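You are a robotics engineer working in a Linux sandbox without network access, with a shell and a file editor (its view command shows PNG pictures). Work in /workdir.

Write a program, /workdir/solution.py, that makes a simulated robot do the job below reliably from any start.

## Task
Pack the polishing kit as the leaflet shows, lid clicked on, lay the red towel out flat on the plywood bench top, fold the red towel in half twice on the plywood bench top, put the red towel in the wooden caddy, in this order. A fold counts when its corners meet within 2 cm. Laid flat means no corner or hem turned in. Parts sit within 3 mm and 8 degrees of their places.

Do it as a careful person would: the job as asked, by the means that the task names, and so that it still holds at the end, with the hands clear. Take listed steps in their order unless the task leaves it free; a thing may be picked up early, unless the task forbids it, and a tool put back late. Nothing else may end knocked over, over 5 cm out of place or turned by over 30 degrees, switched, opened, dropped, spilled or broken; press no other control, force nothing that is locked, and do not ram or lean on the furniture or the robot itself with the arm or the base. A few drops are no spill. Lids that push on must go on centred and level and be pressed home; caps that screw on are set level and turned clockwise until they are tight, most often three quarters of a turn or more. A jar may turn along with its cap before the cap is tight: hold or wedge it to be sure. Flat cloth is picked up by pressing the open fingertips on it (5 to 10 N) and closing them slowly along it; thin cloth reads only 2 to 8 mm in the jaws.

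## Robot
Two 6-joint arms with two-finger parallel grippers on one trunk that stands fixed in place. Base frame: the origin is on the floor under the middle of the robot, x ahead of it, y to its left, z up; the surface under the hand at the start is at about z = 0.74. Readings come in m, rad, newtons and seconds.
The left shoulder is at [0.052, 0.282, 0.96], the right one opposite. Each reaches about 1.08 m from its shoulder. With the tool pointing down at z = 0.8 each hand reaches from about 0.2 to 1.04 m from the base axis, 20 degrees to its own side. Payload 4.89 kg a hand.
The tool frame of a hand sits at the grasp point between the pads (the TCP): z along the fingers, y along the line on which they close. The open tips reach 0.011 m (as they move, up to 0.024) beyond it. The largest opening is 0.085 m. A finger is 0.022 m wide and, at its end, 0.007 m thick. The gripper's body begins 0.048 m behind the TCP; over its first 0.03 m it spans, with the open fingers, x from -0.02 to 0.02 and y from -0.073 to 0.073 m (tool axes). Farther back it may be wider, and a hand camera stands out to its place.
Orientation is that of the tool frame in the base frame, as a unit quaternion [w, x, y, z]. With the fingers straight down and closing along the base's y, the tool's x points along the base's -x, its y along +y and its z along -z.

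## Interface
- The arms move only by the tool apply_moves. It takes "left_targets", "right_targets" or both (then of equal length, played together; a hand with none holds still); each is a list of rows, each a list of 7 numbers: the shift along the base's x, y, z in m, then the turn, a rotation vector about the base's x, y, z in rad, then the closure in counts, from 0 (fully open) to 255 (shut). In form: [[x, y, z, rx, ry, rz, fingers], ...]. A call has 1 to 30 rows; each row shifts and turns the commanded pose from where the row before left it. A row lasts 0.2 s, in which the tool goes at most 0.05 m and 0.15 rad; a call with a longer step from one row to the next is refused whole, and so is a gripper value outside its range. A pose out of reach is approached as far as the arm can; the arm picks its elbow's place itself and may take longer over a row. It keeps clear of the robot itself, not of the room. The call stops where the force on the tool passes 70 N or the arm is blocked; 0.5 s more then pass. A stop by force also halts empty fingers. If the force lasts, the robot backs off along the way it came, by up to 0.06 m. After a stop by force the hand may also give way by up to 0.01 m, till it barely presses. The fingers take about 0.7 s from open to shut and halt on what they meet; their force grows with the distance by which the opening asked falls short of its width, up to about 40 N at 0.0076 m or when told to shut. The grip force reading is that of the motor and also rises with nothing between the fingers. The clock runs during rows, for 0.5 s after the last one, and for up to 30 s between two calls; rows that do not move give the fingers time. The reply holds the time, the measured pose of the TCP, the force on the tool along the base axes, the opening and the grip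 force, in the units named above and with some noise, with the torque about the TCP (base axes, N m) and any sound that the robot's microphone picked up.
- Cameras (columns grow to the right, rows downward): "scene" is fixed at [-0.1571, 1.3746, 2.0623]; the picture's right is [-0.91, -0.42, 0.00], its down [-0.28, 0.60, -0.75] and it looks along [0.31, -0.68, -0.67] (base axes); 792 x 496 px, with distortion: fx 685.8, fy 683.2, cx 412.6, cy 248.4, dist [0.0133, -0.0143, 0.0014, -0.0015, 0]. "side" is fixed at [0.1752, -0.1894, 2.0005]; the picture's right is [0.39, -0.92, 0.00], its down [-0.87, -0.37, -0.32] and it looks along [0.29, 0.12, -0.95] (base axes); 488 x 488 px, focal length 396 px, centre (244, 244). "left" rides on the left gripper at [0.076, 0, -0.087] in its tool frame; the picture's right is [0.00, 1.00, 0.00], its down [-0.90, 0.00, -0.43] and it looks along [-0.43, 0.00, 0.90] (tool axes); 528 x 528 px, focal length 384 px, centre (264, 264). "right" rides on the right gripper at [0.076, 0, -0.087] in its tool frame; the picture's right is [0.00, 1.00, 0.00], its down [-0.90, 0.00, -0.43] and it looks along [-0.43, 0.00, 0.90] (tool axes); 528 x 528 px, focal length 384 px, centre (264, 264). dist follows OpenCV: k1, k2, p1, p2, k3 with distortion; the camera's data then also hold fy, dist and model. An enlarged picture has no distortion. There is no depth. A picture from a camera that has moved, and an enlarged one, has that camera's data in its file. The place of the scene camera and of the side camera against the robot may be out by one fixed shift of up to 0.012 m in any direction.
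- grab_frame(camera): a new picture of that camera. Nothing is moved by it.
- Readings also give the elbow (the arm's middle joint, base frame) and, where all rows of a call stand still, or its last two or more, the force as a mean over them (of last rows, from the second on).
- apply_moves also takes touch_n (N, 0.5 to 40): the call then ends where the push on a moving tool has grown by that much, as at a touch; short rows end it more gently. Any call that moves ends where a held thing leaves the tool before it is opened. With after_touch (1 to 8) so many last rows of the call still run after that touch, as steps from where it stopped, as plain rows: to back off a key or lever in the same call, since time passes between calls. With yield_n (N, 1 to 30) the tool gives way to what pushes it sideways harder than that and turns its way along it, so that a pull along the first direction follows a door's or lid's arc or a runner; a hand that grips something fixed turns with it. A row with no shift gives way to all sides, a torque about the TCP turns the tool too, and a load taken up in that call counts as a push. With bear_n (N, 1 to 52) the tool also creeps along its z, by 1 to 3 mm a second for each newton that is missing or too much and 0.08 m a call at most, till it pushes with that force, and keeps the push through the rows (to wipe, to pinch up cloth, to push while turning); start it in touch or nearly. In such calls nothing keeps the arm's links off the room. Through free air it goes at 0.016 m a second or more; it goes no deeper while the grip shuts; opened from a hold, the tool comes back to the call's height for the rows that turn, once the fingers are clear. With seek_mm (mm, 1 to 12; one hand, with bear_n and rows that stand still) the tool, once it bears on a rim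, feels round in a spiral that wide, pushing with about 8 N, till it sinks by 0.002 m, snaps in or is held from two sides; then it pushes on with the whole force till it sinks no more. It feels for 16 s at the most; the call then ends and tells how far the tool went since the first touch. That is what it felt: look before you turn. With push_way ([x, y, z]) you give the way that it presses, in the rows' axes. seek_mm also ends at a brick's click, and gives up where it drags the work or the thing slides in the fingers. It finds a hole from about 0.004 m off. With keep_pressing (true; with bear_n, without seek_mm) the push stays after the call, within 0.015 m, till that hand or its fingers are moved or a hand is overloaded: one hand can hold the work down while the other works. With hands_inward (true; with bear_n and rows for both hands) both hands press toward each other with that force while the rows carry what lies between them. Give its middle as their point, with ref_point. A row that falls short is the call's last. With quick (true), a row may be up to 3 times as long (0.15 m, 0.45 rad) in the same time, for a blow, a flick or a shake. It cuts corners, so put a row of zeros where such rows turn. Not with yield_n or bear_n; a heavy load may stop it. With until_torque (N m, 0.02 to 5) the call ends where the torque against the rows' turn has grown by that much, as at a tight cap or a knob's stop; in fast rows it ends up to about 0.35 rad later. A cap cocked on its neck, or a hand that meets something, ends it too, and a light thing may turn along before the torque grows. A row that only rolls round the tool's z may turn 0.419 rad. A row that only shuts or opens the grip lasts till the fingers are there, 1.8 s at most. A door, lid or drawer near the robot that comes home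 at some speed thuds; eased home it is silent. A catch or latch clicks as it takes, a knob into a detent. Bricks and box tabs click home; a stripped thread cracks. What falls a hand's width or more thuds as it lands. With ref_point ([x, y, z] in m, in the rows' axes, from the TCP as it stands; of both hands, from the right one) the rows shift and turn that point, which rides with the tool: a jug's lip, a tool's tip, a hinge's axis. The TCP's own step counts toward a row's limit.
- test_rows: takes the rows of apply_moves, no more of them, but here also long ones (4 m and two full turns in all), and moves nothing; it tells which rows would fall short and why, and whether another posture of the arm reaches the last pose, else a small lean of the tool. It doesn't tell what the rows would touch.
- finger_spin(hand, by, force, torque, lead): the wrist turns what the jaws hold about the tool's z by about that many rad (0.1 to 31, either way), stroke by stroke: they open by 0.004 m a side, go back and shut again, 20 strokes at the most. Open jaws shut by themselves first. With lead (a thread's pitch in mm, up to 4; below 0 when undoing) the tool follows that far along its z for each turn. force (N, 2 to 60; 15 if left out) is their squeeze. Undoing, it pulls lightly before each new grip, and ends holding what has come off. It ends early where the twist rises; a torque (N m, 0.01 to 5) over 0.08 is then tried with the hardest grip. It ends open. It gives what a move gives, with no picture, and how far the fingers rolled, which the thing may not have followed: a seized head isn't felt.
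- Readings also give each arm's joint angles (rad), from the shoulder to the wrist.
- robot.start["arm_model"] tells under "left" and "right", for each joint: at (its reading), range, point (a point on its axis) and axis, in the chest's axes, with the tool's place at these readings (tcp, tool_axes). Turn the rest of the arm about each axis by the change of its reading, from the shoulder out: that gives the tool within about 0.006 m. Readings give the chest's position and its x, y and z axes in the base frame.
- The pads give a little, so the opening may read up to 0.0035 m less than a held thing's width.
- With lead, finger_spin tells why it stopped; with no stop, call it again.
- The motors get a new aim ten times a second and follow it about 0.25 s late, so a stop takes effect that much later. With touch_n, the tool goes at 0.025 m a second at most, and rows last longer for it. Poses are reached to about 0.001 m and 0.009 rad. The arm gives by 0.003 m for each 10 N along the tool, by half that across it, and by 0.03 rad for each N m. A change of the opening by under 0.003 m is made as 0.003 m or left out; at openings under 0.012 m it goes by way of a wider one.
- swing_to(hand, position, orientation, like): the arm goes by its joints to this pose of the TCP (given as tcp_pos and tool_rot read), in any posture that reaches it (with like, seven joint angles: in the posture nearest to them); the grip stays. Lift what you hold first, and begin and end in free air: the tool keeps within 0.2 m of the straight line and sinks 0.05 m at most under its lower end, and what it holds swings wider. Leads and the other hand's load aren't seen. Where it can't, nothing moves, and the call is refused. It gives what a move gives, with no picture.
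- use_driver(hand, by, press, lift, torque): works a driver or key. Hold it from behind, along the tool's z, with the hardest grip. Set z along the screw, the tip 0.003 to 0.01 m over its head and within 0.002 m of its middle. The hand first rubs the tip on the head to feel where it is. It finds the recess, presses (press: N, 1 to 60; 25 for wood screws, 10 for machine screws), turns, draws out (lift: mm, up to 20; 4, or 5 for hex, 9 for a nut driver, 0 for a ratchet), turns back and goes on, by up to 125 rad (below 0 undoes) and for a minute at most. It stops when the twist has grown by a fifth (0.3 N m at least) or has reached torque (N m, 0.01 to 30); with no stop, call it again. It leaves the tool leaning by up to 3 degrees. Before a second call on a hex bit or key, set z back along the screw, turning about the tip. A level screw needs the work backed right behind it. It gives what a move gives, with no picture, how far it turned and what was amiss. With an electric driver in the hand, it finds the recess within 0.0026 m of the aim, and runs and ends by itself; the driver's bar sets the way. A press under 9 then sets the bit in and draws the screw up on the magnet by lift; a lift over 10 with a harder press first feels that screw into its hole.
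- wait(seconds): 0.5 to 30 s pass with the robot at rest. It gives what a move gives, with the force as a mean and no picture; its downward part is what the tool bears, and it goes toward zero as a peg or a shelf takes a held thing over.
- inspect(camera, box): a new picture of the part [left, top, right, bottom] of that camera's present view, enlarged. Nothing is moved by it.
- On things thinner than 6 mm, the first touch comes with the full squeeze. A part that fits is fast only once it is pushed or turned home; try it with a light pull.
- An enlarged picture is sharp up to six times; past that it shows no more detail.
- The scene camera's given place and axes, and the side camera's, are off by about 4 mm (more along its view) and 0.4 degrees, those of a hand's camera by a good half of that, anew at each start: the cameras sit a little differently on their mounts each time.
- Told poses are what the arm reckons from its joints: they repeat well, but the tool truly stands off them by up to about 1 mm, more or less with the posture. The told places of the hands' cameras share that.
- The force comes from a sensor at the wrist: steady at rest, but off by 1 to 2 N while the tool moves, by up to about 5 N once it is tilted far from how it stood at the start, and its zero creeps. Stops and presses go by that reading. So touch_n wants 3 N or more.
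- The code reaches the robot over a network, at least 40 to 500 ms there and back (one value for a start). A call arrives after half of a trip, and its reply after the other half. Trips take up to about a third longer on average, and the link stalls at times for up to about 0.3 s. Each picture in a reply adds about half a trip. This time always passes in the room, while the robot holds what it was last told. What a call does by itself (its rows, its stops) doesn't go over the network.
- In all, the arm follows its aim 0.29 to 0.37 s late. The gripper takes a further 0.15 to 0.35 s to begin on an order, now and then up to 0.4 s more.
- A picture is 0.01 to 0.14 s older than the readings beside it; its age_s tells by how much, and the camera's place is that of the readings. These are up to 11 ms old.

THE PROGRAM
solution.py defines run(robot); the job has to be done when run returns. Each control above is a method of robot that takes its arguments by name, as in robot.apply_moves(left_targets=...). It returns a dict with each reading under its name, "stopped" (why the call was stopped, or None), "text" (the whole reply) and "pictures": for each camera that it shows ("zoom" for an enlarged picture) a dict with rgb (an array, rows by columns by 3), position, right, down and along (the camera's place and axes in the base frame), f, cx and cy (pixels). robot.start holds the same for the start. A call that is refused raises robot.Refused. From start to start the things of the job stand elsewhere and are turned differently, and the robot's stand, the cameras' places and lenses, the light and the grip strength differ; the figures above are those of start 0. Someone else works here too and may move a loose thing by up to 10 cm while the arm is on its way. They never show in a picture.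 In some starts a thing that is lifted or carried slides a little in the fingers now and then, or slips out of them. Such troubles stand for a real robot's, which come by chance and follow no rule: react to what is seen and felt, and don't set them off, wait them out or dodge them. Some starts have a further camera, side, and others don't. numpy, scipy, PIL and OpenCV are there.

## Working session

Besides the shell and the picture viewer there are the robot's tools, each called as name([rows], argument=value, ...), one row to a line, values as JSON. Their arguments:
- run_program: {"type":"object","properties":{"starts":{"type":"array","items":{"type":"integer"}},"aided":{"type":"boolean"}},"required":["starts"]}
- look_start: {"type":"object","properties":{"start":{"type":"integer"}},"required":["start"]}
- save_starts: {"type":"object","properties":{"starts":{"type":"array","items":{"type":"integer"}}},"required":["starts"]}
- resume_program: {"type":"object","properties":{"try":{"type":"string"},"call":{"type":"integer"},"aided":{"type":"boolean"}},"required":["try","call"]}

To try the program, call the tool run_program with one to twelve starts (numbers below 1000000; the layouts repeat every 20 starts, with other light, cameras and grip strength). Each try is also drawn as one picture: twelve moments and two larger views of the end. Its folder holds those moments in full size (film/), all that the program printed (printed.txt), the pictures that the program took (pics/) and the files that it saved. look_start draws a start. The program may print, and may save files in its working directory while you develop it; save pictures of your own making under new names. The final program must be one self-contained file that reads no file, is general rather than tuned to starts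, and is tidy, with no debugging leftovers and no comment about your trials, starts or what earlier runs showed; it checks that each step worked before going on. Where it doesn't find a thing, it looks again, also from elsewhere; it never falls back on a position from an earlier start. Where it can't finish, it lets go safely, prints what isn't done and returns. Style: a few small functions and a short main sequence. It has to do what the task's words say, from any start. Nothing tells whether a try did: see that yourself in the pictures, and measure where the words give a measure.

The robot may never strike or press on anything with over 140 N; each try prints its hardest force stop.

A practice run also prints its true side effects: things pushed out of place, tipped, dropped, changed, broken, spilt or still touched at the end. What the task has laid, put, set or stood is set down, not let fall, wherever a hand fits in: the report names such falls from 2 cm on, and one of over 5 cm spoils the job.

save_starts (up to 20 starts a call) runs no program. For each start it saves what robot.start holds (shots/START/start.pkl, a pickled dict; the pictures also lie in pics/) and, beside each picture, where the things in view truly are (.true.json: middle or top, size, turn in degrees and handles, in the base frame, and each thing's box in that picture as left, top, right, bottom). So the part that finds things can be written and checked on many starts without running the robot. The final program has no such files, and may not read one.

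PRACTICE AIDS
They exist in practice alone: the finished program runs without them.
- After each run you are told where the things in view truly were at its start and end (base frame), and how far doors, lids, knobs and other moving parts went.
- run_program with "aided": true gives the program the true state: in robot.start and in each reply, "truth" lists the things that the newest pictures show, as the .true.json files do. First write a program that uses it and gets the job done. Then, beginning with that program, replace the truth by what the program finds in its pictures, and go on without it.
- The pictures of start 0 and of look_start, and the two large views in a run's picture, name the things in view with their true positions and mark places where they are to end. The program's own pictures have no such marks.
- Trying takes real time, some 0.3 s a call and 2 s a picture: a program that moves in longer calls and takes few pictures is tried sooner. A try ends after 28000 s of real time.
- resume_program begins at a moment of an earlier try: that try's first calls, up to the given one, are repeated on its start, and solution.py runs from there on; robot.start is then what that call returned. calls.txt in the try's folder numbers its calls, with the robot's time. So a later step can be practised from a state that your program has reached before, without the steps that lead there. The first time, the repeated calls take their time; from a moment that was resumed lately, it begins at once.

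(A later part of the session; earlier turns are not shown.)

View /workdir/tmp/sheet.png

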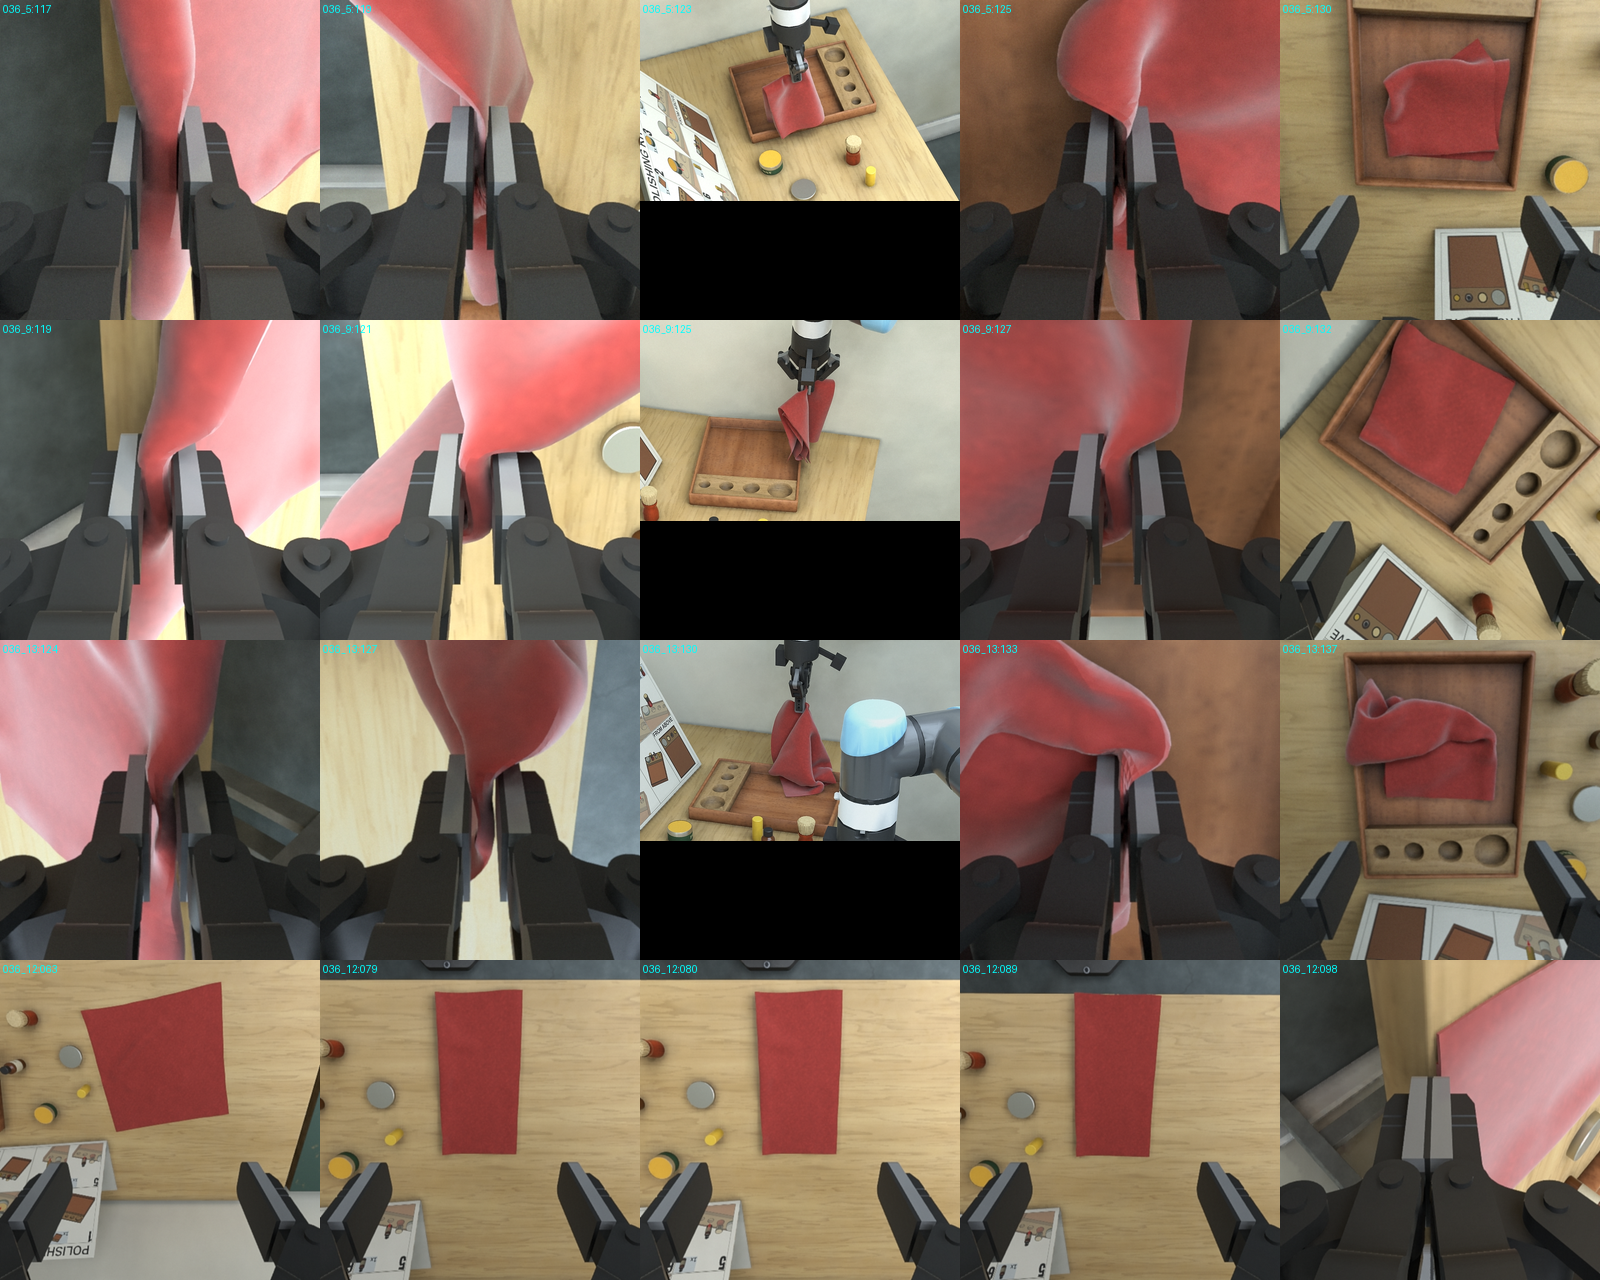

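```bash
cd /workdir; ls; wc -l src/*.py devlib.py exp.py
```

```text
dev.sh
devlib.py
exp.py
exp2.py
grid.py
lib0.py
pick.py
pics
py
runs
sh_log.py
sheet.py
sheets.py
shots
solution.py
src
start0
tmp
tools.py
vis.py
  254 src/a_motion.py
  236 src/b_vision.py
  357 src/c_kit.py
  247 src/d_towel.py
  163 src/e_fold.py
   69 devlib.py
   17 exp.py
 1343 total
```

```bash
cd /workdir; cat src/a_motion.py
```

```text
"""Pack the polishing kit, spread the red towel, fold it twice and lay it in the caddy.

A pose is [x, y, z, yaw, pitch, roll] of a TCP in the base frame; at zero angles the fingers point
down and close along y. Lengths are in metres, angles in radians.
"""
from dataclasses import dataclass, field
from itertools import product

import cv2
import numpy as np
from scipy import ndimage
from scipy.optimize import least_squares
from scipy.spatial.transform import Rotation

LEFT, RIGHT = HANDS = ("left", "right")
SIDE = {LEFT: 1, RIGHT: -1}
DOWN = Rotation.from_quat([0, 1, 0, 0])
UP = np.array([0.0, 0.0, 1.0])
BENCH = 0.74
OPEN = 0.085
LENS = np.array([0.076, 0.0, -0.087])       # hand camera, in the tool frame
PARKED = {LEFT: (0.36, 0.46, 1.05, 0, 0, 0), RIGHT: (0.40, -0.30, 1.05, 0, 0, 0)}


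class Trouble(Exception):
    """A step did not work."""


# ---------------------------------------------------------------- geometry

def unit(v):
    return np.asarray(v, float) / np.linalg.norm(v)


def across(v):
    """The level vector a quarter turn to the left of v."""
    return np.array([-v[1], v[0]])


def heading(angle):
    return np.array([np.cos(angle), np.sin(angle)])


def bearing(v):
    return np.arctan2(v[1], v[0])


def at(xy, height=0.0):
    """The point at this height over the bench."""
    return np.array([xy[0], xy[1], BENCH + height])


def attitude(angles):
    return Rotation.from_euler("ZYX", angles) * DOWN


def posed(point, offset, angles):
    """The pose that brings a point of the tool frame (offset) to a point of the base frame."""
    return np.r_[point - attitude(angles).apply(np.array(offset, float)), angles]


def shifted(pose, shift):
    return np.r_[pose[:3] + shift, pose[3:]]


def steps_along(poses):
    """The shift and the turn from each pose to the next."""
    turns = attitude(poses[:, 3:])
    return np.c_[np.diff(poses[:, :3], axis=0), (turns[1:] * turns[:-1].inv()).as_rotvec()]


def tip_reach(width):
    """How far the fingertips stand beyond the TCP at this opening."""
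    return np.sqrt(0.0575 ** 2 - (width / 2 - 0.0055) ** 2) - 0.033


def arm_balls(hand, pose):
    """Spare reach of the arm at this pose, and balls (x, y, z, radius) that cover wrist and forearm."""
    along = attitude(pose[3:]).apply(UP)
    shoulder = np.array([0.06, 0.42 * SIDE[hand], 0.96])
    third = pose[:3] - 0.242 * along
    span = third - shoulder
    swing = bearing(span) + SIDE[hand] * np.arcsin(min(1, 0.134 / np.hypot(*span[:2])))
    normal = np.r_[across(heading(swing)), 0]
    back = -unit(np.cross(along, normal))
    second = third + 0.1 * back
    first = second + 0.134 * SIDE[hand] * normal
    stretch = np.linalg.norm(first - shoulder)
    elbow = (shoulder + first) / 2 + np.sqrt(max(0, 0.167 - stretch ** 2 / 4)) * np.cross(unit(first - shoulder), normal)
    centres = [third, second + 0.02 * back, first + 0.015 * SIDE[hand] * normal, *np.linspace(first, elbow, 5)[1:]]
    return 0.817 - stretch, np.c_[centres, [0.06] * 7]


# ---------------------------------------------------------------- motion

class Arms:
    """Moves the hands along waypoints, always starting from where they are measured to be."""

    def __init__(self, robot):
        self.robot = robot
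        self.now = robot.start
        self.clicked = False
        self.asked = {hand: OPEN if self.width(hand) > 0.08 else 0.0 for hand in HANDS}

    def pose(self, hand):
        turn = Rotation.from_quat(np.roll(self.now[hand + "_tool_rot"], -1))
        return np.r_[self.now[hand + "_tcp_pos"], (turn * DOWN.inv()).as_euler("ZYX")]

    def width(self, hand):
        return self.now[hand + "_grip_width"]

    def force(self, hand):
        return np.array(self.now[hand + "_force"])

    def send(self, steps, widths, **options):
        """Play steps and openings for each hand; tell whether all of them ran."""
        rows = {hand + "_targets": np.c_[steps[hand], 255 * (1 - np.array(widths[hand]) / OPEN)].tolist()
                for hand in steps}
        for first in range(0, len(next(iter(rows.values()))), 30):
            chunk = {name: part[first:first + 30] for name, part in rows.items()}
            self.now = self.robot.apply_moves(**chunk, **options)
            self.clicked |= any(line.startswith("heard") and ("snap" in line or "click" in line)
                                for line in self.now["text"].splitlines())
            if self.now["stopped"]:
                return False
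        return True

    def move(self, paths, step=0.04, width=None, rest=0, **options):
        """Lead the hands together through their waypoints, at most `step` a row."""
        tracks = {hand: [self.pose(hand)] for hand in paths}
        for goals in zip(*paths.values()):
            legs = [np.array(goal, float) - tracks[hand][-1] for hand, goal in zip(paths, goals)]
            count = 1 + int(max(max(np.linalg.norm(leg[:3]) / step,
                                    np.abs(leg[3:]).sum() / min(0.14, 6 * step + 0.02)) for leg in legs))
            for hand, leg in zip(paths, legs):
                tracks[hand] += list(tracks[hand][-1] + np.outer(np.arange(1, count + 1) / count, leg))
        steps, widths = {}, {}
        for hand, track in tracks.items():
            steps[hand] = steps_along(np.array(track + track[-1:] * rest))
            if width is not None:
                self.asked[hand] = width
            widths[hand] = [self.asked[hand]] * len(steps[hand])
        return self.send(steps, widths, **options)

    def reaches(self, paths):
        """Whether the arms can get through these waypoints."""
        rows = {}
        for hand, path in paths.items():
            steps = steps_along(np.array([self.pose(hand), *path]))
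            rows[hand + "_targets"] = np.c_[steps, np.zeros(len(steps))].tolist()
        return "short" not in self.robot.test_rows(**rows)["text"]

    def go(self, hand, *waypoints, **options):
        return self.move({hand: waypoints}, **options)

    def settle(self, hand, pose):
        """Correct the last fraction of a millimetre; tell whether the pose is reached."""
        for _ in range(3):
            if np.linalg.norm(self.pose(hand)[:2] - pose[:2]) < 0.0004:
                break
            self.go(hand, pose, step=0.01, rest=1)
        return np.linalg.norm(self.pose(hand)[:3] - pose[:3]) < 0.003

    def jaws(self, hands, width, rows=1, **options):
        """Change the opening evenly over some rows while the hands stand still."""
        widths = {hand: np.linspace(self.asked[hand], width, rows + 1)[1:] for hand in hands}
        self.asked.update(dict.fromkeys(hands, width))
        return self.send({hand: np.zeros((rows, 6)) for hand in hands}, widths, **options)

    def raise_by(self, hands, height, **options):
        return self.move({hand: [shifted(self.pose(hand), height * UP)] for hand in hands}, **options)

    def travel(self, goals, over=0.12, **options):
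        """Rise until the TCPs are `over` the bench, cross, and come down to the goals."""
        paths = {}
        for hand, goal in goals.items():
            ends = [self.pose(hand), np.array(goal, float)]
            paths[hand] = [shifted(end, max(0, BENCH + over - end[2]) * UP) for end in ends] + ends[1:]
        return self.move(paths, **options)


# ---------------------------------------------------------------- keeping clear

CADDY_HALF = np.array([0.118, 0.155])
CADDY_TOP, BLOCK_TOP, SOCKET_FLOOR, TRAY_FLOOR = 0.030, 0.027, 0.012, 0.005
BLOCK_EDGE, SOCKET_ROW = 0.075, 0.112       # across the caddy, from its middle


def to_caddy(caddy, xy):
    along = heading(caddy[2])
    return (xy - caddy[:2]) @ np.c_[along, across(along)]


def from_caddy(caddy, xy):
    along = heading(caddy[2])
    return caddy[:2] + np.asarray(xy) @ np.array([along, across(along)])


def hand_balls(pose, width):
    """Balls (x, y, z, radius) that cover fingers, gripper and camera; the fingertips come first."""
    half, tip = width / 2, tip_reach(width)
    balls = [(x, side * y, z, radius) for x, y, z, radius in [
        (-0.008, half + 0.004, tip - 0.004, 0.004), (0.008, half + 0.004, tip - 0.004, 0.004),
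        (0, half + 0.004, tip - 0.022, 0.011), (0, half + 0.012, tip - 0.045, 0.016),
        (0, 0.05, -0.065, 0.024)] for side in (-1, 1)]
    balls = np.array(balls + [(0, 0, -0.07, 0.025), (0, 0, -0.12, 0.045), (0.085, 0, -0.1, 0.03)])
    return np.c_[pose[:3] + attitude(pose[3:]).apply(balls[:, :3]), balls[:, 3]]


@dataclass
class Room:
    """What has been seen of the surroundings."""
    front: float = 0.3                      # x of the bench's near edge
    wall: float = -0.58                     # y of the bench's right edge, where the wall begins
    leaflet: float = 0.8                    # x of the leaflet's foot
    caddy: np.ndarray = None                # x, y, yaw
    places: dict = field(default_factory=dict)      # for each part, its foot and its axis
    towel: list = field(default_factory=list)       # points that the towel covers

    def level(self, xy):
        """The height of what a thing at this place rests on."""
        if self.caddy is None or (np.abs(local := to_caddy(self.caddy, xy[:2])) > CADDY_HALF).any():
            return 0.0
        return BLOCK_TOP if local[1] > BLOCK_EDGE else TRAY_FLOOR

    def obstacles(self, points, ignore=()):
        """For each low obstacle, the points' level distance from it and their height over it."""
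        local = to_caddy(self.caddy, points[:, :2])
        outside = (np.abs(local) - CADDY_HALF).max(axis=1)
        inside = np.minimum(-outside - 0.008, BLOCK_EDGE - local[:, 1])
        found = [] if "caddy" in ignore else [(np.maximum(outside, inside), points[:, 2] - BENCH - CADDY_TOP)]
        for part, (foot, axis) in self.places.items():
            if part not in ignore:
                along = np.clip((points[:, :2] - foot[:2]) @ axis[:2], 0, part.height)
                aside = np.linalg.norm(points[:, :2] - foot[:2] - np.outer(along, axis[:2]), axis=1)
                top = foot[2] + (part.height if axis[2] > 0.5 else part.radius)
                found.append((aside - part.radius, points[:, 2] - top))
        return found

    def clearance(self, hand, pose, width, ignore=()):
        """The least room left to hand and wrist at this pose; spare reach counts as room too."""
        spare, arm = arm_balls(hand, pose)
        balls = np.r_[hand_balls(pose, width), arm]
        x, y, z, radius = balls.T
        gaps = [y - self.wall, 0.8 * (self.leaflet - x) + 0.58 * (z - BENCH), np.where(radius > 0.02, z - BENCH, 1)]
        gaps += [np.maximum(aside, above) for aside, above in self.obstacles(balls, ignore)]
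        return min(spare - 0.005, (np.array(gaps) - radius).min())

    def best_pose(self, hand, options, width, ignore=(), enough=0.02):
        """Of (pose, cost) options, the cheapest one that leaves room; and its worth."""
        worths = [min(self.clearance(hand, pose, width, ignore), enough) - cost for pose, cost in options]
        return options[int(np.argmax(worths))][0], max(worths)
```

```bash
cd /workdir; cat src/d_towel.py; cat src/e_fold.py
```

```text
# ---------------------------------------------------------------- seeing the towel

TOWEL = 0.326
DIAGONAL = TOWEL * np.sqrt(2)
PINCH = 0.045


def outline_in(view, height=0.002):
    """The outline of the towel as this picture shows it, in points a millimetre apart, or None."""
    cell, corner = 0.001, np.array([0.2, -0.8])
    mask = np.uint8(view.chart(view.shares["towel"], corner, (1000, 1500), cell, height) > 0.5)
    contours = [contour for contour in cv2.findContours(mask, cv2.RETR_EXTERNAL, cv2.CHAIN_APPROX_NONE)[0]
                if cv2.contourArea(contour) > 5000]
    return corner + cell * max(contours, key=cv2.contourArea)[:, 0, ::-1] if contours else None


def area_of(outline):
    return cv2.contourArea(np.float32(outline))


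def box_of(outline):
    """The smallest rectangle round the outline: its middle and its half sides, the longer one first."""
    corners = cv2.boxPoints(cv2.minAreaRect(np.float32(outline))).astype(float)
    return corners.mean(axis=0), *sorted(np.diff(corners[:3], axis=0) / 2, key=np.linalg.norm, reverse=True)


def look_down(job, xy, span, yaw=0.0):
    """Bring the left camera over this point, high enough to take in a span; the right hand stands back."""
    offset = LENS + max(0.35, 1.35 * span) * np.array([-0.22, 0, 0.975])
    options = [(posed(at(xy), offset, (yaw, lean, 0)), 0.03 * abs(lean - 0.2)) for lean in LEANS]
    job.arms.travel({LEFT: job.room.best_pose(LEFT, options, OPEN)[0], RIGHT: PARKED[RIGHT]}, 0.15, width=OPEN, rest=2)
    return job.look(LEFT)


def see_towel(job, near, span=DIAGONAL):
    """The whole outline of the towel, which is first looked for near this point."""
    for y in (0.2, 0.0, 0.35, 0.2):
        view = look_down(job, near, span)
        outline = outline_in(view)
        if outline is not None and in_sight(view, np.c_[outline, [BENCH] * len(outline)]).all():
            return outline
        near, span = (job.room.front + 0.2, y) if outline is None else box_of(outline)[0], DIAGONAL
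    raise Trouble("cannot see the whole towel")


@dataclass
class Tip:
    """A point of the outline, the way from it into the cloth, and the angle of the outline there."""
    point: np.ndarray
    inward: np.ndarray
    angle: float

    @classmethod
    def at(cls, outline, index):
        rays = np.roll(outline, -index, axis=0) - outline[index]
        beyond = np.flatnonzero(np.linalg.norm(rays, axis=1) > 0.045)
        first, second = unit(rays[beyond[0]]), unit(rays[beyond[-1]])
        return cls(outline[index], unit(first + second + 1e-9), np.arccos(np.clip(first @ second, -1, 1)))

    def inset(self, depth):
        return self.point + depth * self.inward


def tips_of(outline):
    """The ends of the outline's longest chord, and the points farthest to either side of it."""
    hull = cv2.convexHull(np.float32(outline), returnPoints=False)[:, 0]
    spans = np.linalg.norm(outline[hull, None] - outline[hull], axis=2)
    ends = hull[list(np.unravel_index(spans.argmax(), spans.shape))]
    aside = outline @ across(outline[ends[1]] - outline[ends[0]])
    return [[Tip.at(outline, index) for index in pair] for pair in (ends, (aside.argmin(), aside.argmax()))]


# ---------------------------------------------------------------- handling the towel

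def share_out(points):
    """Which hand takes which of two points."""
    return dict(zip(HANDS, sorted(points, key=lambda point: -point[1] - 0.3 * point[0])))


def tip_pose(point, angles):
    """The pose that has the lower edge of the shut fingertips at this point."""
    return posed(point + 0.011 * abs(np.sin(angles[1])) * UP, (0, 0, tip_reach(0.0)), angles)


def gap_between(left, right):
    """The room between the two hands and wrists at these poses."""
    first, second = [np.r_[hand_balls(pose, PINCH), arm_balls(hand, pose)[1]] for hand, pose in zip(HANDS, (left, right))]
    return (np.linalg.norm(first[:, None, :3] - second[:, :3], axis=2) - first[:, None, 3] - second[:, 3]).min()


def rate_routes(room, routes, turns=(-np.pi, 0, np.pi)):
    """Ways (worth, poses by hand) of following routes of (fingertip point, yaw), with the hands turned and leaning."""
    options = []
    for hand, route in routes.items():
        plans = [[tip_pose(point, (yaw + turn, lean, 0)) for point, yaw in route] for turn, lean in product(turns, LEANS)]
        rated = [(min(0.02, *(room.clearance(hand, pose, 0.03) for pose in poses)) - 0.015 * abs(poses[0][4])
                  - 0.002 * abs(poses[0][3]), poses) for poses in plans if max(abs(pose[3]) for pose in poses) < 2.2]
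        options.append(sorted(rated, key=lambda option: -option[0])[:20])
    for choice in product(*options):
        ratings, paths = zip(*choice)
        gaps = map(gap_between, *paths) if len(paths) == 2 else [1]
        yield sum(ratings) + min(0.05, *gaps) - 0.05, dict(zip(routes, paths))


def plan_routes(job, *choices, **options):
    """The best plan for any of these sets of routes that the arms can follow."""
    refused = []
    for worth, plan in sorted((way for routes in choices for way in rate_routes(job.room, routes, **options)),
                              key=lambda way: -way[0]):
        angles = np.array([poses[0][3:] for poses in plan.values()])
        if worth > -0.04 and all(np.abs(angles - other).max() > 0.15 for other in refused):
            if job.arms.reaches({hand: [shifted(poses[0], 0.12 * UP), *poses] for hand, poses in plan.items()}):
                if refused or worth < -0.005: note("plan", float(worth), len(refused))
                return plan
            refused.append(angles)
    raise Trouble("the towel lies out of reach")


def jaw_yaw(closing):
    """The yaw, within a quarter turn of zero, at which the jaws close along this direction."""
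    return bearing(closing) % np.pi - np.pi / 2


def press_on(job, poses, width, force):
    """Set the fingertips on the cloth at these poses, coming from just above."""
    arms = job.arms
    near = {hand: shifted(pose, 0.006 * UP) for hand, pose in poses.items()}
    arms.move({hand: [pose] for hand, pose in near.items()}, step=0.02, width=width)
    if max(np.linalg.norm(arms.pose(hand)[:3] - pose[:3]) for hand, pose in near.items()) > 0.005:
        note("short", *[arms.pose(hand)[:3] - pose[:3] for hand, pose in near.items()])
        raise Trouble("a hand does not get to its place on the towel")
    arms.jaws(list(poses), width, rows=6, bear_n=force, push_way=[0, 0, -1])


def hover(job, plan, width):
    """Bring the hands over the first poses of the plan."""
    job.arms.travel({hand: shifted(poses[0], 0.06 * UP) for hand, poses in plan.items()}, 0.15, width=width, rest=1)


def pinch(job, plan, width, force=7):
    """Gather the cloth between the fingertips at the first poses of the plan; an empty hand opens wider."""
    arms, empty = job.arms, list(plan)
    hover(job, plan, width)
    for wider in (0, 0.008, 0.016, 0.004):
        press_on(job, {hand: plan[hand][0] for hand in empty}, min(OPEN, width + wider), force)
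        for _ in range(3):
            arms.asked.update({hand: min(OPEN, max(0.0, arms.width(hand))) for hand in empty})
            if arms.jaws(empty, 0.0, rows=9, bear_n=force, push_way=[0, 0, -1]):
                break
        empty = [hand for hand in empty if arms.width(hand) < 0.0006]
        if not empty:
            return
        arms.raise_by(empty, 0.02, step=0.02)
        arms.jaws(empty, width, rows=3)
    raise Trouble("the towel does not come between the fingers")


def lead(job, paths, **options):
    """Lead the hands through their waypoints, and make sure that they get there."""
    arms = job.arms
    ran = arms.move(paths, **options)
    if not ran or max(np.linalg.norm(arms.pose(hand)[:3] - poses[-1][:3]) for hand, poses in paths.items()) > 0.008:
        note("miss", *[arms.pose(hand)[:3] - poses[-1][:3] for hand, poses in paths.items()], [l[:130] for l in arms.now["text"].splitlines() if "short" in l])
        raise Trouble(arms.now["stopped"] or "a hand does not get to its place")


def follow(job, plan, first, last=None, **options):
    """Lead the hands through a stretch of the plan."""
    lead(job, {hand: poses[first:last] for hand, poses in plan.items()}, **options)


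def release(job, hands, width):
    """Open the fingers and lift them off the cloth."""
    job.arms.jaws(hands, width, rows=4)
    job.arms.move({hand: [shifted(job.arms.pose(hand), height * UP) for height in (0.01, 0.02, 0.05)] for hand in hands}, step=0.02)


def tent(job, ends, height=0.14):
    """Lift the towel by two opposite corners, so that the other two fall out, and set it down again."""
    spots = share_out([tip.inset(0.035) for tip in ends])
    yaw = jaw_yaw(across(spots[LEFT] - spots[RIGHT]))
    plan = plan_routes(job, {hand: [(at(spot, z), yaw) for z in (0, height, 0.005)] for hand, spot in spots.items()})
    pinch(job, plan, 0.04)
    follow(job, plan, 1, 2, step=0.02)
    follow(job, plan, 2, step=0.02)
    release(job, HANDS, 0.04)


def smooth(job, tips, middle, way, force=4):
    """Draw two opposite corners apart under the fingertips."""
    spots = share_out([tip.inset(0.03) for tip in tips])
    way = way * np.sign(way @ (spots[LEFT] - spots[RIGHT]))
    routes = {hand: [(at(spot), 0), (at(middle + SIDE[hand] * way * (DIAGONAL / 2 - 0.03)), 0)] for hand, spot in spots.items()}
    plan = plan_routes(job, routes, turns=np.arange(-1.6, 1.7, 0.4))
    hover(job, plan, 0.0)
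    press_on(job, {hand: poses[0] for hand, poses in plan.items()}, 0.0, force)
    job.arms.move({hand: [np.r_[poses[1][:2], job.arms.pose(hand)[2:]]] for hand, poses in plan.items()},
                  step=0.01, bear_n=force, push_way=[0, 0, -1])
    job.arms.raise_by(HANDS, 0.05, step=0.02)


def lay_route(spot, closing, length, end, way, floor=0.0, run=0.08):
    """From a pinch up until the cloth hangs free, then forward along `way` and down to the end.

    The hem is first brushed backward over a nearly level run, so that it cannot tuck under.
    """
    yaw = jaw_yaw(closing)
    turned = yaw + (bearing(way) - bearing(closing) + np.pi / 2) % np.pi - np.pi / 2
    start = end - (run + 1.05 * (length - 0.04)) * way
    hanging = [(at(start + share * run * way, floor + length + over), turned)
               for share, over in [(-0.25, 0.025), (0.25, -0.002), (0.62, -0.012), (1, -0.035)]]
    return [(at(spot), yaw), (at(spot, 0.6 * length), yaw), *hanging, (at(end, floor + 0.006), turned)]


def hang_and_lay(job, choices, width, force):
    plan = plan_routes(job, *choices)
    pinch(job, plan, width, force)
    follow(job, plan, 1, -4, step=0.02, rest=4)
    follow(job, plan, -4, step=0.012)


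def calibrate_left(job, middle):
    """Look at the flat towel with the left hand turned several ways, to learn how that camera really sits."""
    views = [look_down(job, middle, DIAGONAL, yaw) for yaw in (-1.7, 1.2, 0)]
    middles = [at(box_of(outline_in(view))[0], 0.002) for view in views]
    job.mounts[LEFT] = calibrate([(view, view.pixel(point), point[2]) for view, point in zip(views, middles)])


def spread(job):
    """Open the towel out and smooth it until it lies as a full square; give its outline."""
    outline = see_towel(job, (job.room.front + 0.21, 0.2))
    for _ in range(10):
        ends, sides = tips_of(outline)
        chord, middle = ends[1].point - ends[0].point, (ends[0].point + ends[1].point) / 2
        sharp = max(tip.angle for tip in sides) < 1.85
        if sharp and area_of(outline) > 0.945 * TOWEL ** 2:
            return outline
        if sharp:
            smooth(job, sides, middle, unit(across(chord)))
        elif np.linalg.norm(chord) > DIAGONAL - 0.025:
            tent(job, ends)
        else:
            smooth(job, ends, middle, unit(chord))
        outline = see_towel(job, middle)
    raise Trouble("the towel does not lie flat")



# ---------------------------------------------------------------- folding

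OVERHANG = 0.024


def corners_of(outline):
    """The corners of a four-sided outline that lies about square to the bench: [near, far][right, left]."""
    middle, *halves = box_of(outline)
    ahead, aside = sorted(halves, key=lambda half: -abs(unit(half)[0]))
    axes = np.array([ahead * np.sign(ahead[0]), aside * np.sign(aside[1])])
    local = (outline - middle) @ np.linalg.inv(axes)
    sides = [[np.polyfit(*local[(sign * local[:, axis] > 0.6) & (abs(local[:, 1 - axis]) < 0.8)][:, [1 - axis, axis]].T, 1)
              for sign in (-1, 1)] for axis in (0, 1)]
    return middle + np.array([[np.linalg.solve([[1, -end[0]], [-side[0], 1]], [end[1], side[1]])
                               for side in sides[1]] for end in sides[0]]) @ axes


def lanes(ends, inset):
    """For each hand, the point of a side (right end, left end) that lies this far in from its end."""
    way = inset * unit(ends[1] - ends[0])
    return {LEFT: ends[1] - way, RIGHT: ends[0] + way}


def find_front(view, outline, guess):
    """The x of the bench's near edge on both sides of the towel."""
    cell, corner = 0.0005, np.array([guess - 0.03, outline[:, 1].min() - 0.05])
    size = (120, int((np.ptp(outline[:, 1]) + 0.1) / cell))
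    wood = view.chart(1 - view.shares["grey"] - view.shares["black"], corner, size, cell)
    warmth = view.chart(view.tint[..., 1] + view.tint[..., 2], corner, size, cell)
    profile = np.median(np.c_[warmth[:, :80], warmth[:, -80:]], axis=1)
    return corner[0] + cell * ndimage.gaussian_filter1d(np.exp(profile), 2, order=1).argmax()


def tilted(point, yaw, lean, tilt, width=0.0):
    """The pose with the fingertips about this point and the hand then tipped to point forward."""
    turn = Rotation.from_rotvec([0, -tilt, 0]) * Rotation.from_euler("ZY", (yaw, lean))
    return posed(point, (0, 0, tip_reach(width)), turn.as_euler("ZYX"))


def fold_once(job, outline, y):
    middle, *halves = box_of(outline)
    line = max((*halves, *-np.array(halves)), key=lambda half: half @ heading(0.5))
    way, half = np.array([0.0, -1.0]), np.linalg.norm(line) - 0.02
    home = np.array([job.room.front + 0.18, y - 0.065])
    hang_and_lay(job, [{hand: lay_route(middle + SIDE[hand] * half * unit(line), across(line), 0.155,
                                        home + [SIDE[hand] * half, 0], way) for hand in HANDS}], 0.04, 7)
    release(job, HANDS, 0.04)


def drag(job, spots, shifts, force=4):
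    """Slide the towel under the fingertips."""
    plan = {hand: [tip_pose(at(spot + share * shifts[hand]), (-SIDE[hand] * np.pi / 2, -0.3, 0)) for share in (0, 1)]
            for hand, spot in spots.items()}
    hover(job, plan, 0.0)
    press_on(job, {hand: shifted(poses[0], 0.004 * UP) for hand, poses in plan.items()}, 0.0, force)
    job.arms.move({hand: [np.r_[poses[1][:2], job.arms.pose(hand)[2:]]] for hand, poses in plan.items()},
                  step=0.006, bear_n=force, push_way=[0, 0, -1])
    job.arms.raise_by(HANDS, 0.04, step=0.02)


def take_hem(job, spots, angles):
    """Scoop up the hem that stands out over the bench's edge and grip it by its faces; give the hands' tilt."""
    arms, edge = job.arms, job.room.front - 0.004

    def poses(stations):
        """Stations of the lower fingertip: how far back from the edge, how high, the opening and the tilt."""
        return {hand: [tilted(at((edge - back + width / 2 * np.cos(tilt), spot[1]), height + width / 2 * np.sin(tilt)),
                              *angles[hand], tilt, width) for back, height, width, tilt in stations]
                for hand, spot in spots.items()}

    width = 0.08
    arms.travel({hand: path[0] for hand, path in poses([(0, 0.07, width, 0)]).items()}, 0.1, width=width)
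    for tilt in (0.8, 0.7, 0.6, 0.5):
        low = 0.02 - width * np.sin(tilt)
        under = poses([(0.02, 0.03, width, tilt), (0.02, low, width, tilt), (0, low, width, tilt)])
        if arms.reaches(under):
            break
    lead(job, under, step=0.015, rest=1)
    for height, opening in [(-0.01, 0.055), (0.004, 0.03), (0.004, 0.012), (0.004, 0)]:
        for _ in range(3):
            if arms.move(poses([(0, height, opening, tilt)]), step=0.006, width=opening):
                break
    rel('shut %.1f' % tilt, job)
    if min(arms.width(hand) for hand in spots) < 0.001:
        raise Trouble("the hem is not between the fingers")
    return tilt


def slide_out(job, outline):
    """Draw the towel toward the robot until its near side stands out over the bench's edge; give its corners."""
    near, far = corners_of(outline)
    spots = {hand: spot + [0.045, 0] for hand, spot in lanes(near, 0.025).items()}
    drag(job, spots, {hand: np.array([job.room.front - OVERHANG + 0.045 - spot[0], 0]) for hand, spot in spots.items()})
    length = (far - near)[:, 0].mean()
    outline = see_towel(job, (job.room.front + length / 2 - OVERHANG, near[:, 1].mean()), length + 0.04)
    tw('slid', outline)
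    return corners_of(outline)


def cloth_ends(view, inside, way):
    """Where the towel ends on the way from a point inside it."""
    points = inside + np.arange(0, 0.08, 0.0005)[:, None, None] * way + np.linspace(-0.005, 0.005, 11)[:, None] * across(way)
    cover = view.sample(view.shares["towel"], np.dstack([points, np.full(points.shape[:2], BENCH + 0.003)])).mean(axis=1) > 0.5
    if not cover[0] or cover[-1]:
        raise Trouble("the far end of the towel is not where it was")
    return inside + 0.0005 * cover.sum() * way


def fold_again(job, outline):
    """Carry the near end of the folded towel over onto the far one."""
    arms, room, (ahead, left) = job.arms, job.room, np.eye(2)
    near, far = slide_out(job, outline)
    starts = {hand: np.array([room.front - 0.004, spot[1]]) for hand, spot in lanes(near, 0.02).items()}
    goals = lanes(far - 0.007 * ahead, 0.02)
    angles = {hand: (-SIDE[hand] * np.pi / 2, -0.3) for hand in HANDS}
    tilt = take_hem(job, starts, angles)
    back = next((tilt for tilt in (-0.3, -0.15) if all(
        room.clearance(hand, tilted(at(goals[hand] - 0.04 * ahead, 0.012), *angles[hand], tilt), 0.02) > 0 for hand in HANDS)), 0)

    def arc(stations):
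        """Stations of the fingertips: share of the way, share of the greatest height, and tilt."""
        paths = {}
        for hand, start in starts.items():
            held = TOWEL - np.linalg.norm(goals[hand] - start)
            way, top = goals[hand] - (held + 0.009) * ahead - start, TOWEL / 2 - held - 0.028
            paths[hand] = [tilted(at(start + share * way, 0.014 + height * top), *angles[hand], tilt)
                           for share, height, tilt in stations]
        return paths

    lead(job, arc([(0.02, 0.1, tilt), (0.4, 0.92, 0.2), (0.5, 1, 0), (0.6, 0.92, 0), (0.82, 0.42, back)]), step=0.012, rest=2)
    view, before = job.look(LEFT), goals
    ends = [cloth_ends(view, goals[LEFT] - 0.04 * ahead - aside * left, ahead) for aside in (0.01, 0.07)]
    goal = np.array([ends[0][0], cloth_ends(view, ends[0] - 0.02 * (ahead + left), left)[1] - 0.02])
    goals = {LEFT: goal, RIGHT: goal + unit(ends[1] - ends[0]) * (starts[LEFT] - starts[RIGHT])[1]}
    note('far', *[goals[h] - before[h] for h in HANDS])
    lead(job, arc([(0.96, 0.1, back), (1, 0, back)]), step=0.012, rest=1)
    rel('down', job)
    arms.jaws(HANDS, 0.012, rows=2)
    arms.move({hand: [shifted(arms.pose(hand), [0.015, 0, 0.012])] for hand in HANDS}, step=0.006, width=0.04)
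    release(job, HANDS, 0.07)


def stow(job, outline):
    """Take the folded towel by its spine and lay it in the caddy's tray."""
    arms, room, length = job.arms, job.room, 0.135
    near, far = slide_out(job, outline)
    arms.travel({LEFT: PARKED[LEFT]})
    spot, tray = near.mean(axis=0), from_caddy(room.caddy, (0, -0.037))
    start = np.array([room.front - 0.004, spot[1]])
    ways = [heading(room.caddy[2] + turn * np.pi / 2) for turn in range(3)]
    plan = plan_routes(job, *[{RIGHT: [(point, jaw_yaw(way)) for point, _ in lay_route(spot, way, length, tray + 0.048 * way, way, 0.013, 0.05)[2:]]} for way in ways])
    yaw = np.copysign(np.pi / 2, plan[RIGHT][0][3])
    note('stow', plan[RIGHT][-1], room.caddy)
    tilt = take_hem(job, {RIGHT: spot}, {RIGHT: (yaw, 0)})
    lead(job, {RIGHT: [tilted(at(start + [ahead, 0], height), yaw, 0, tilt)
                       for ahead, height, tilt in [(0.005, 0.025, tilt), (0.09, 0.13, 0.1), (0.11, length + 0.11, 0)]]}, step=0.015)
    rel('hang', job)
    over = shifted(plan[RIGHT][0], 0.07 * UP)
    lead(job, {RIGHT: [over, plan[RIGHT][0]]}, step=0.02, rest=4); snap(job)
    follow(job, plan, 1, step=0.012)
    rel('laid', job)
    release(job, [RIGHT], 0.06)
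```

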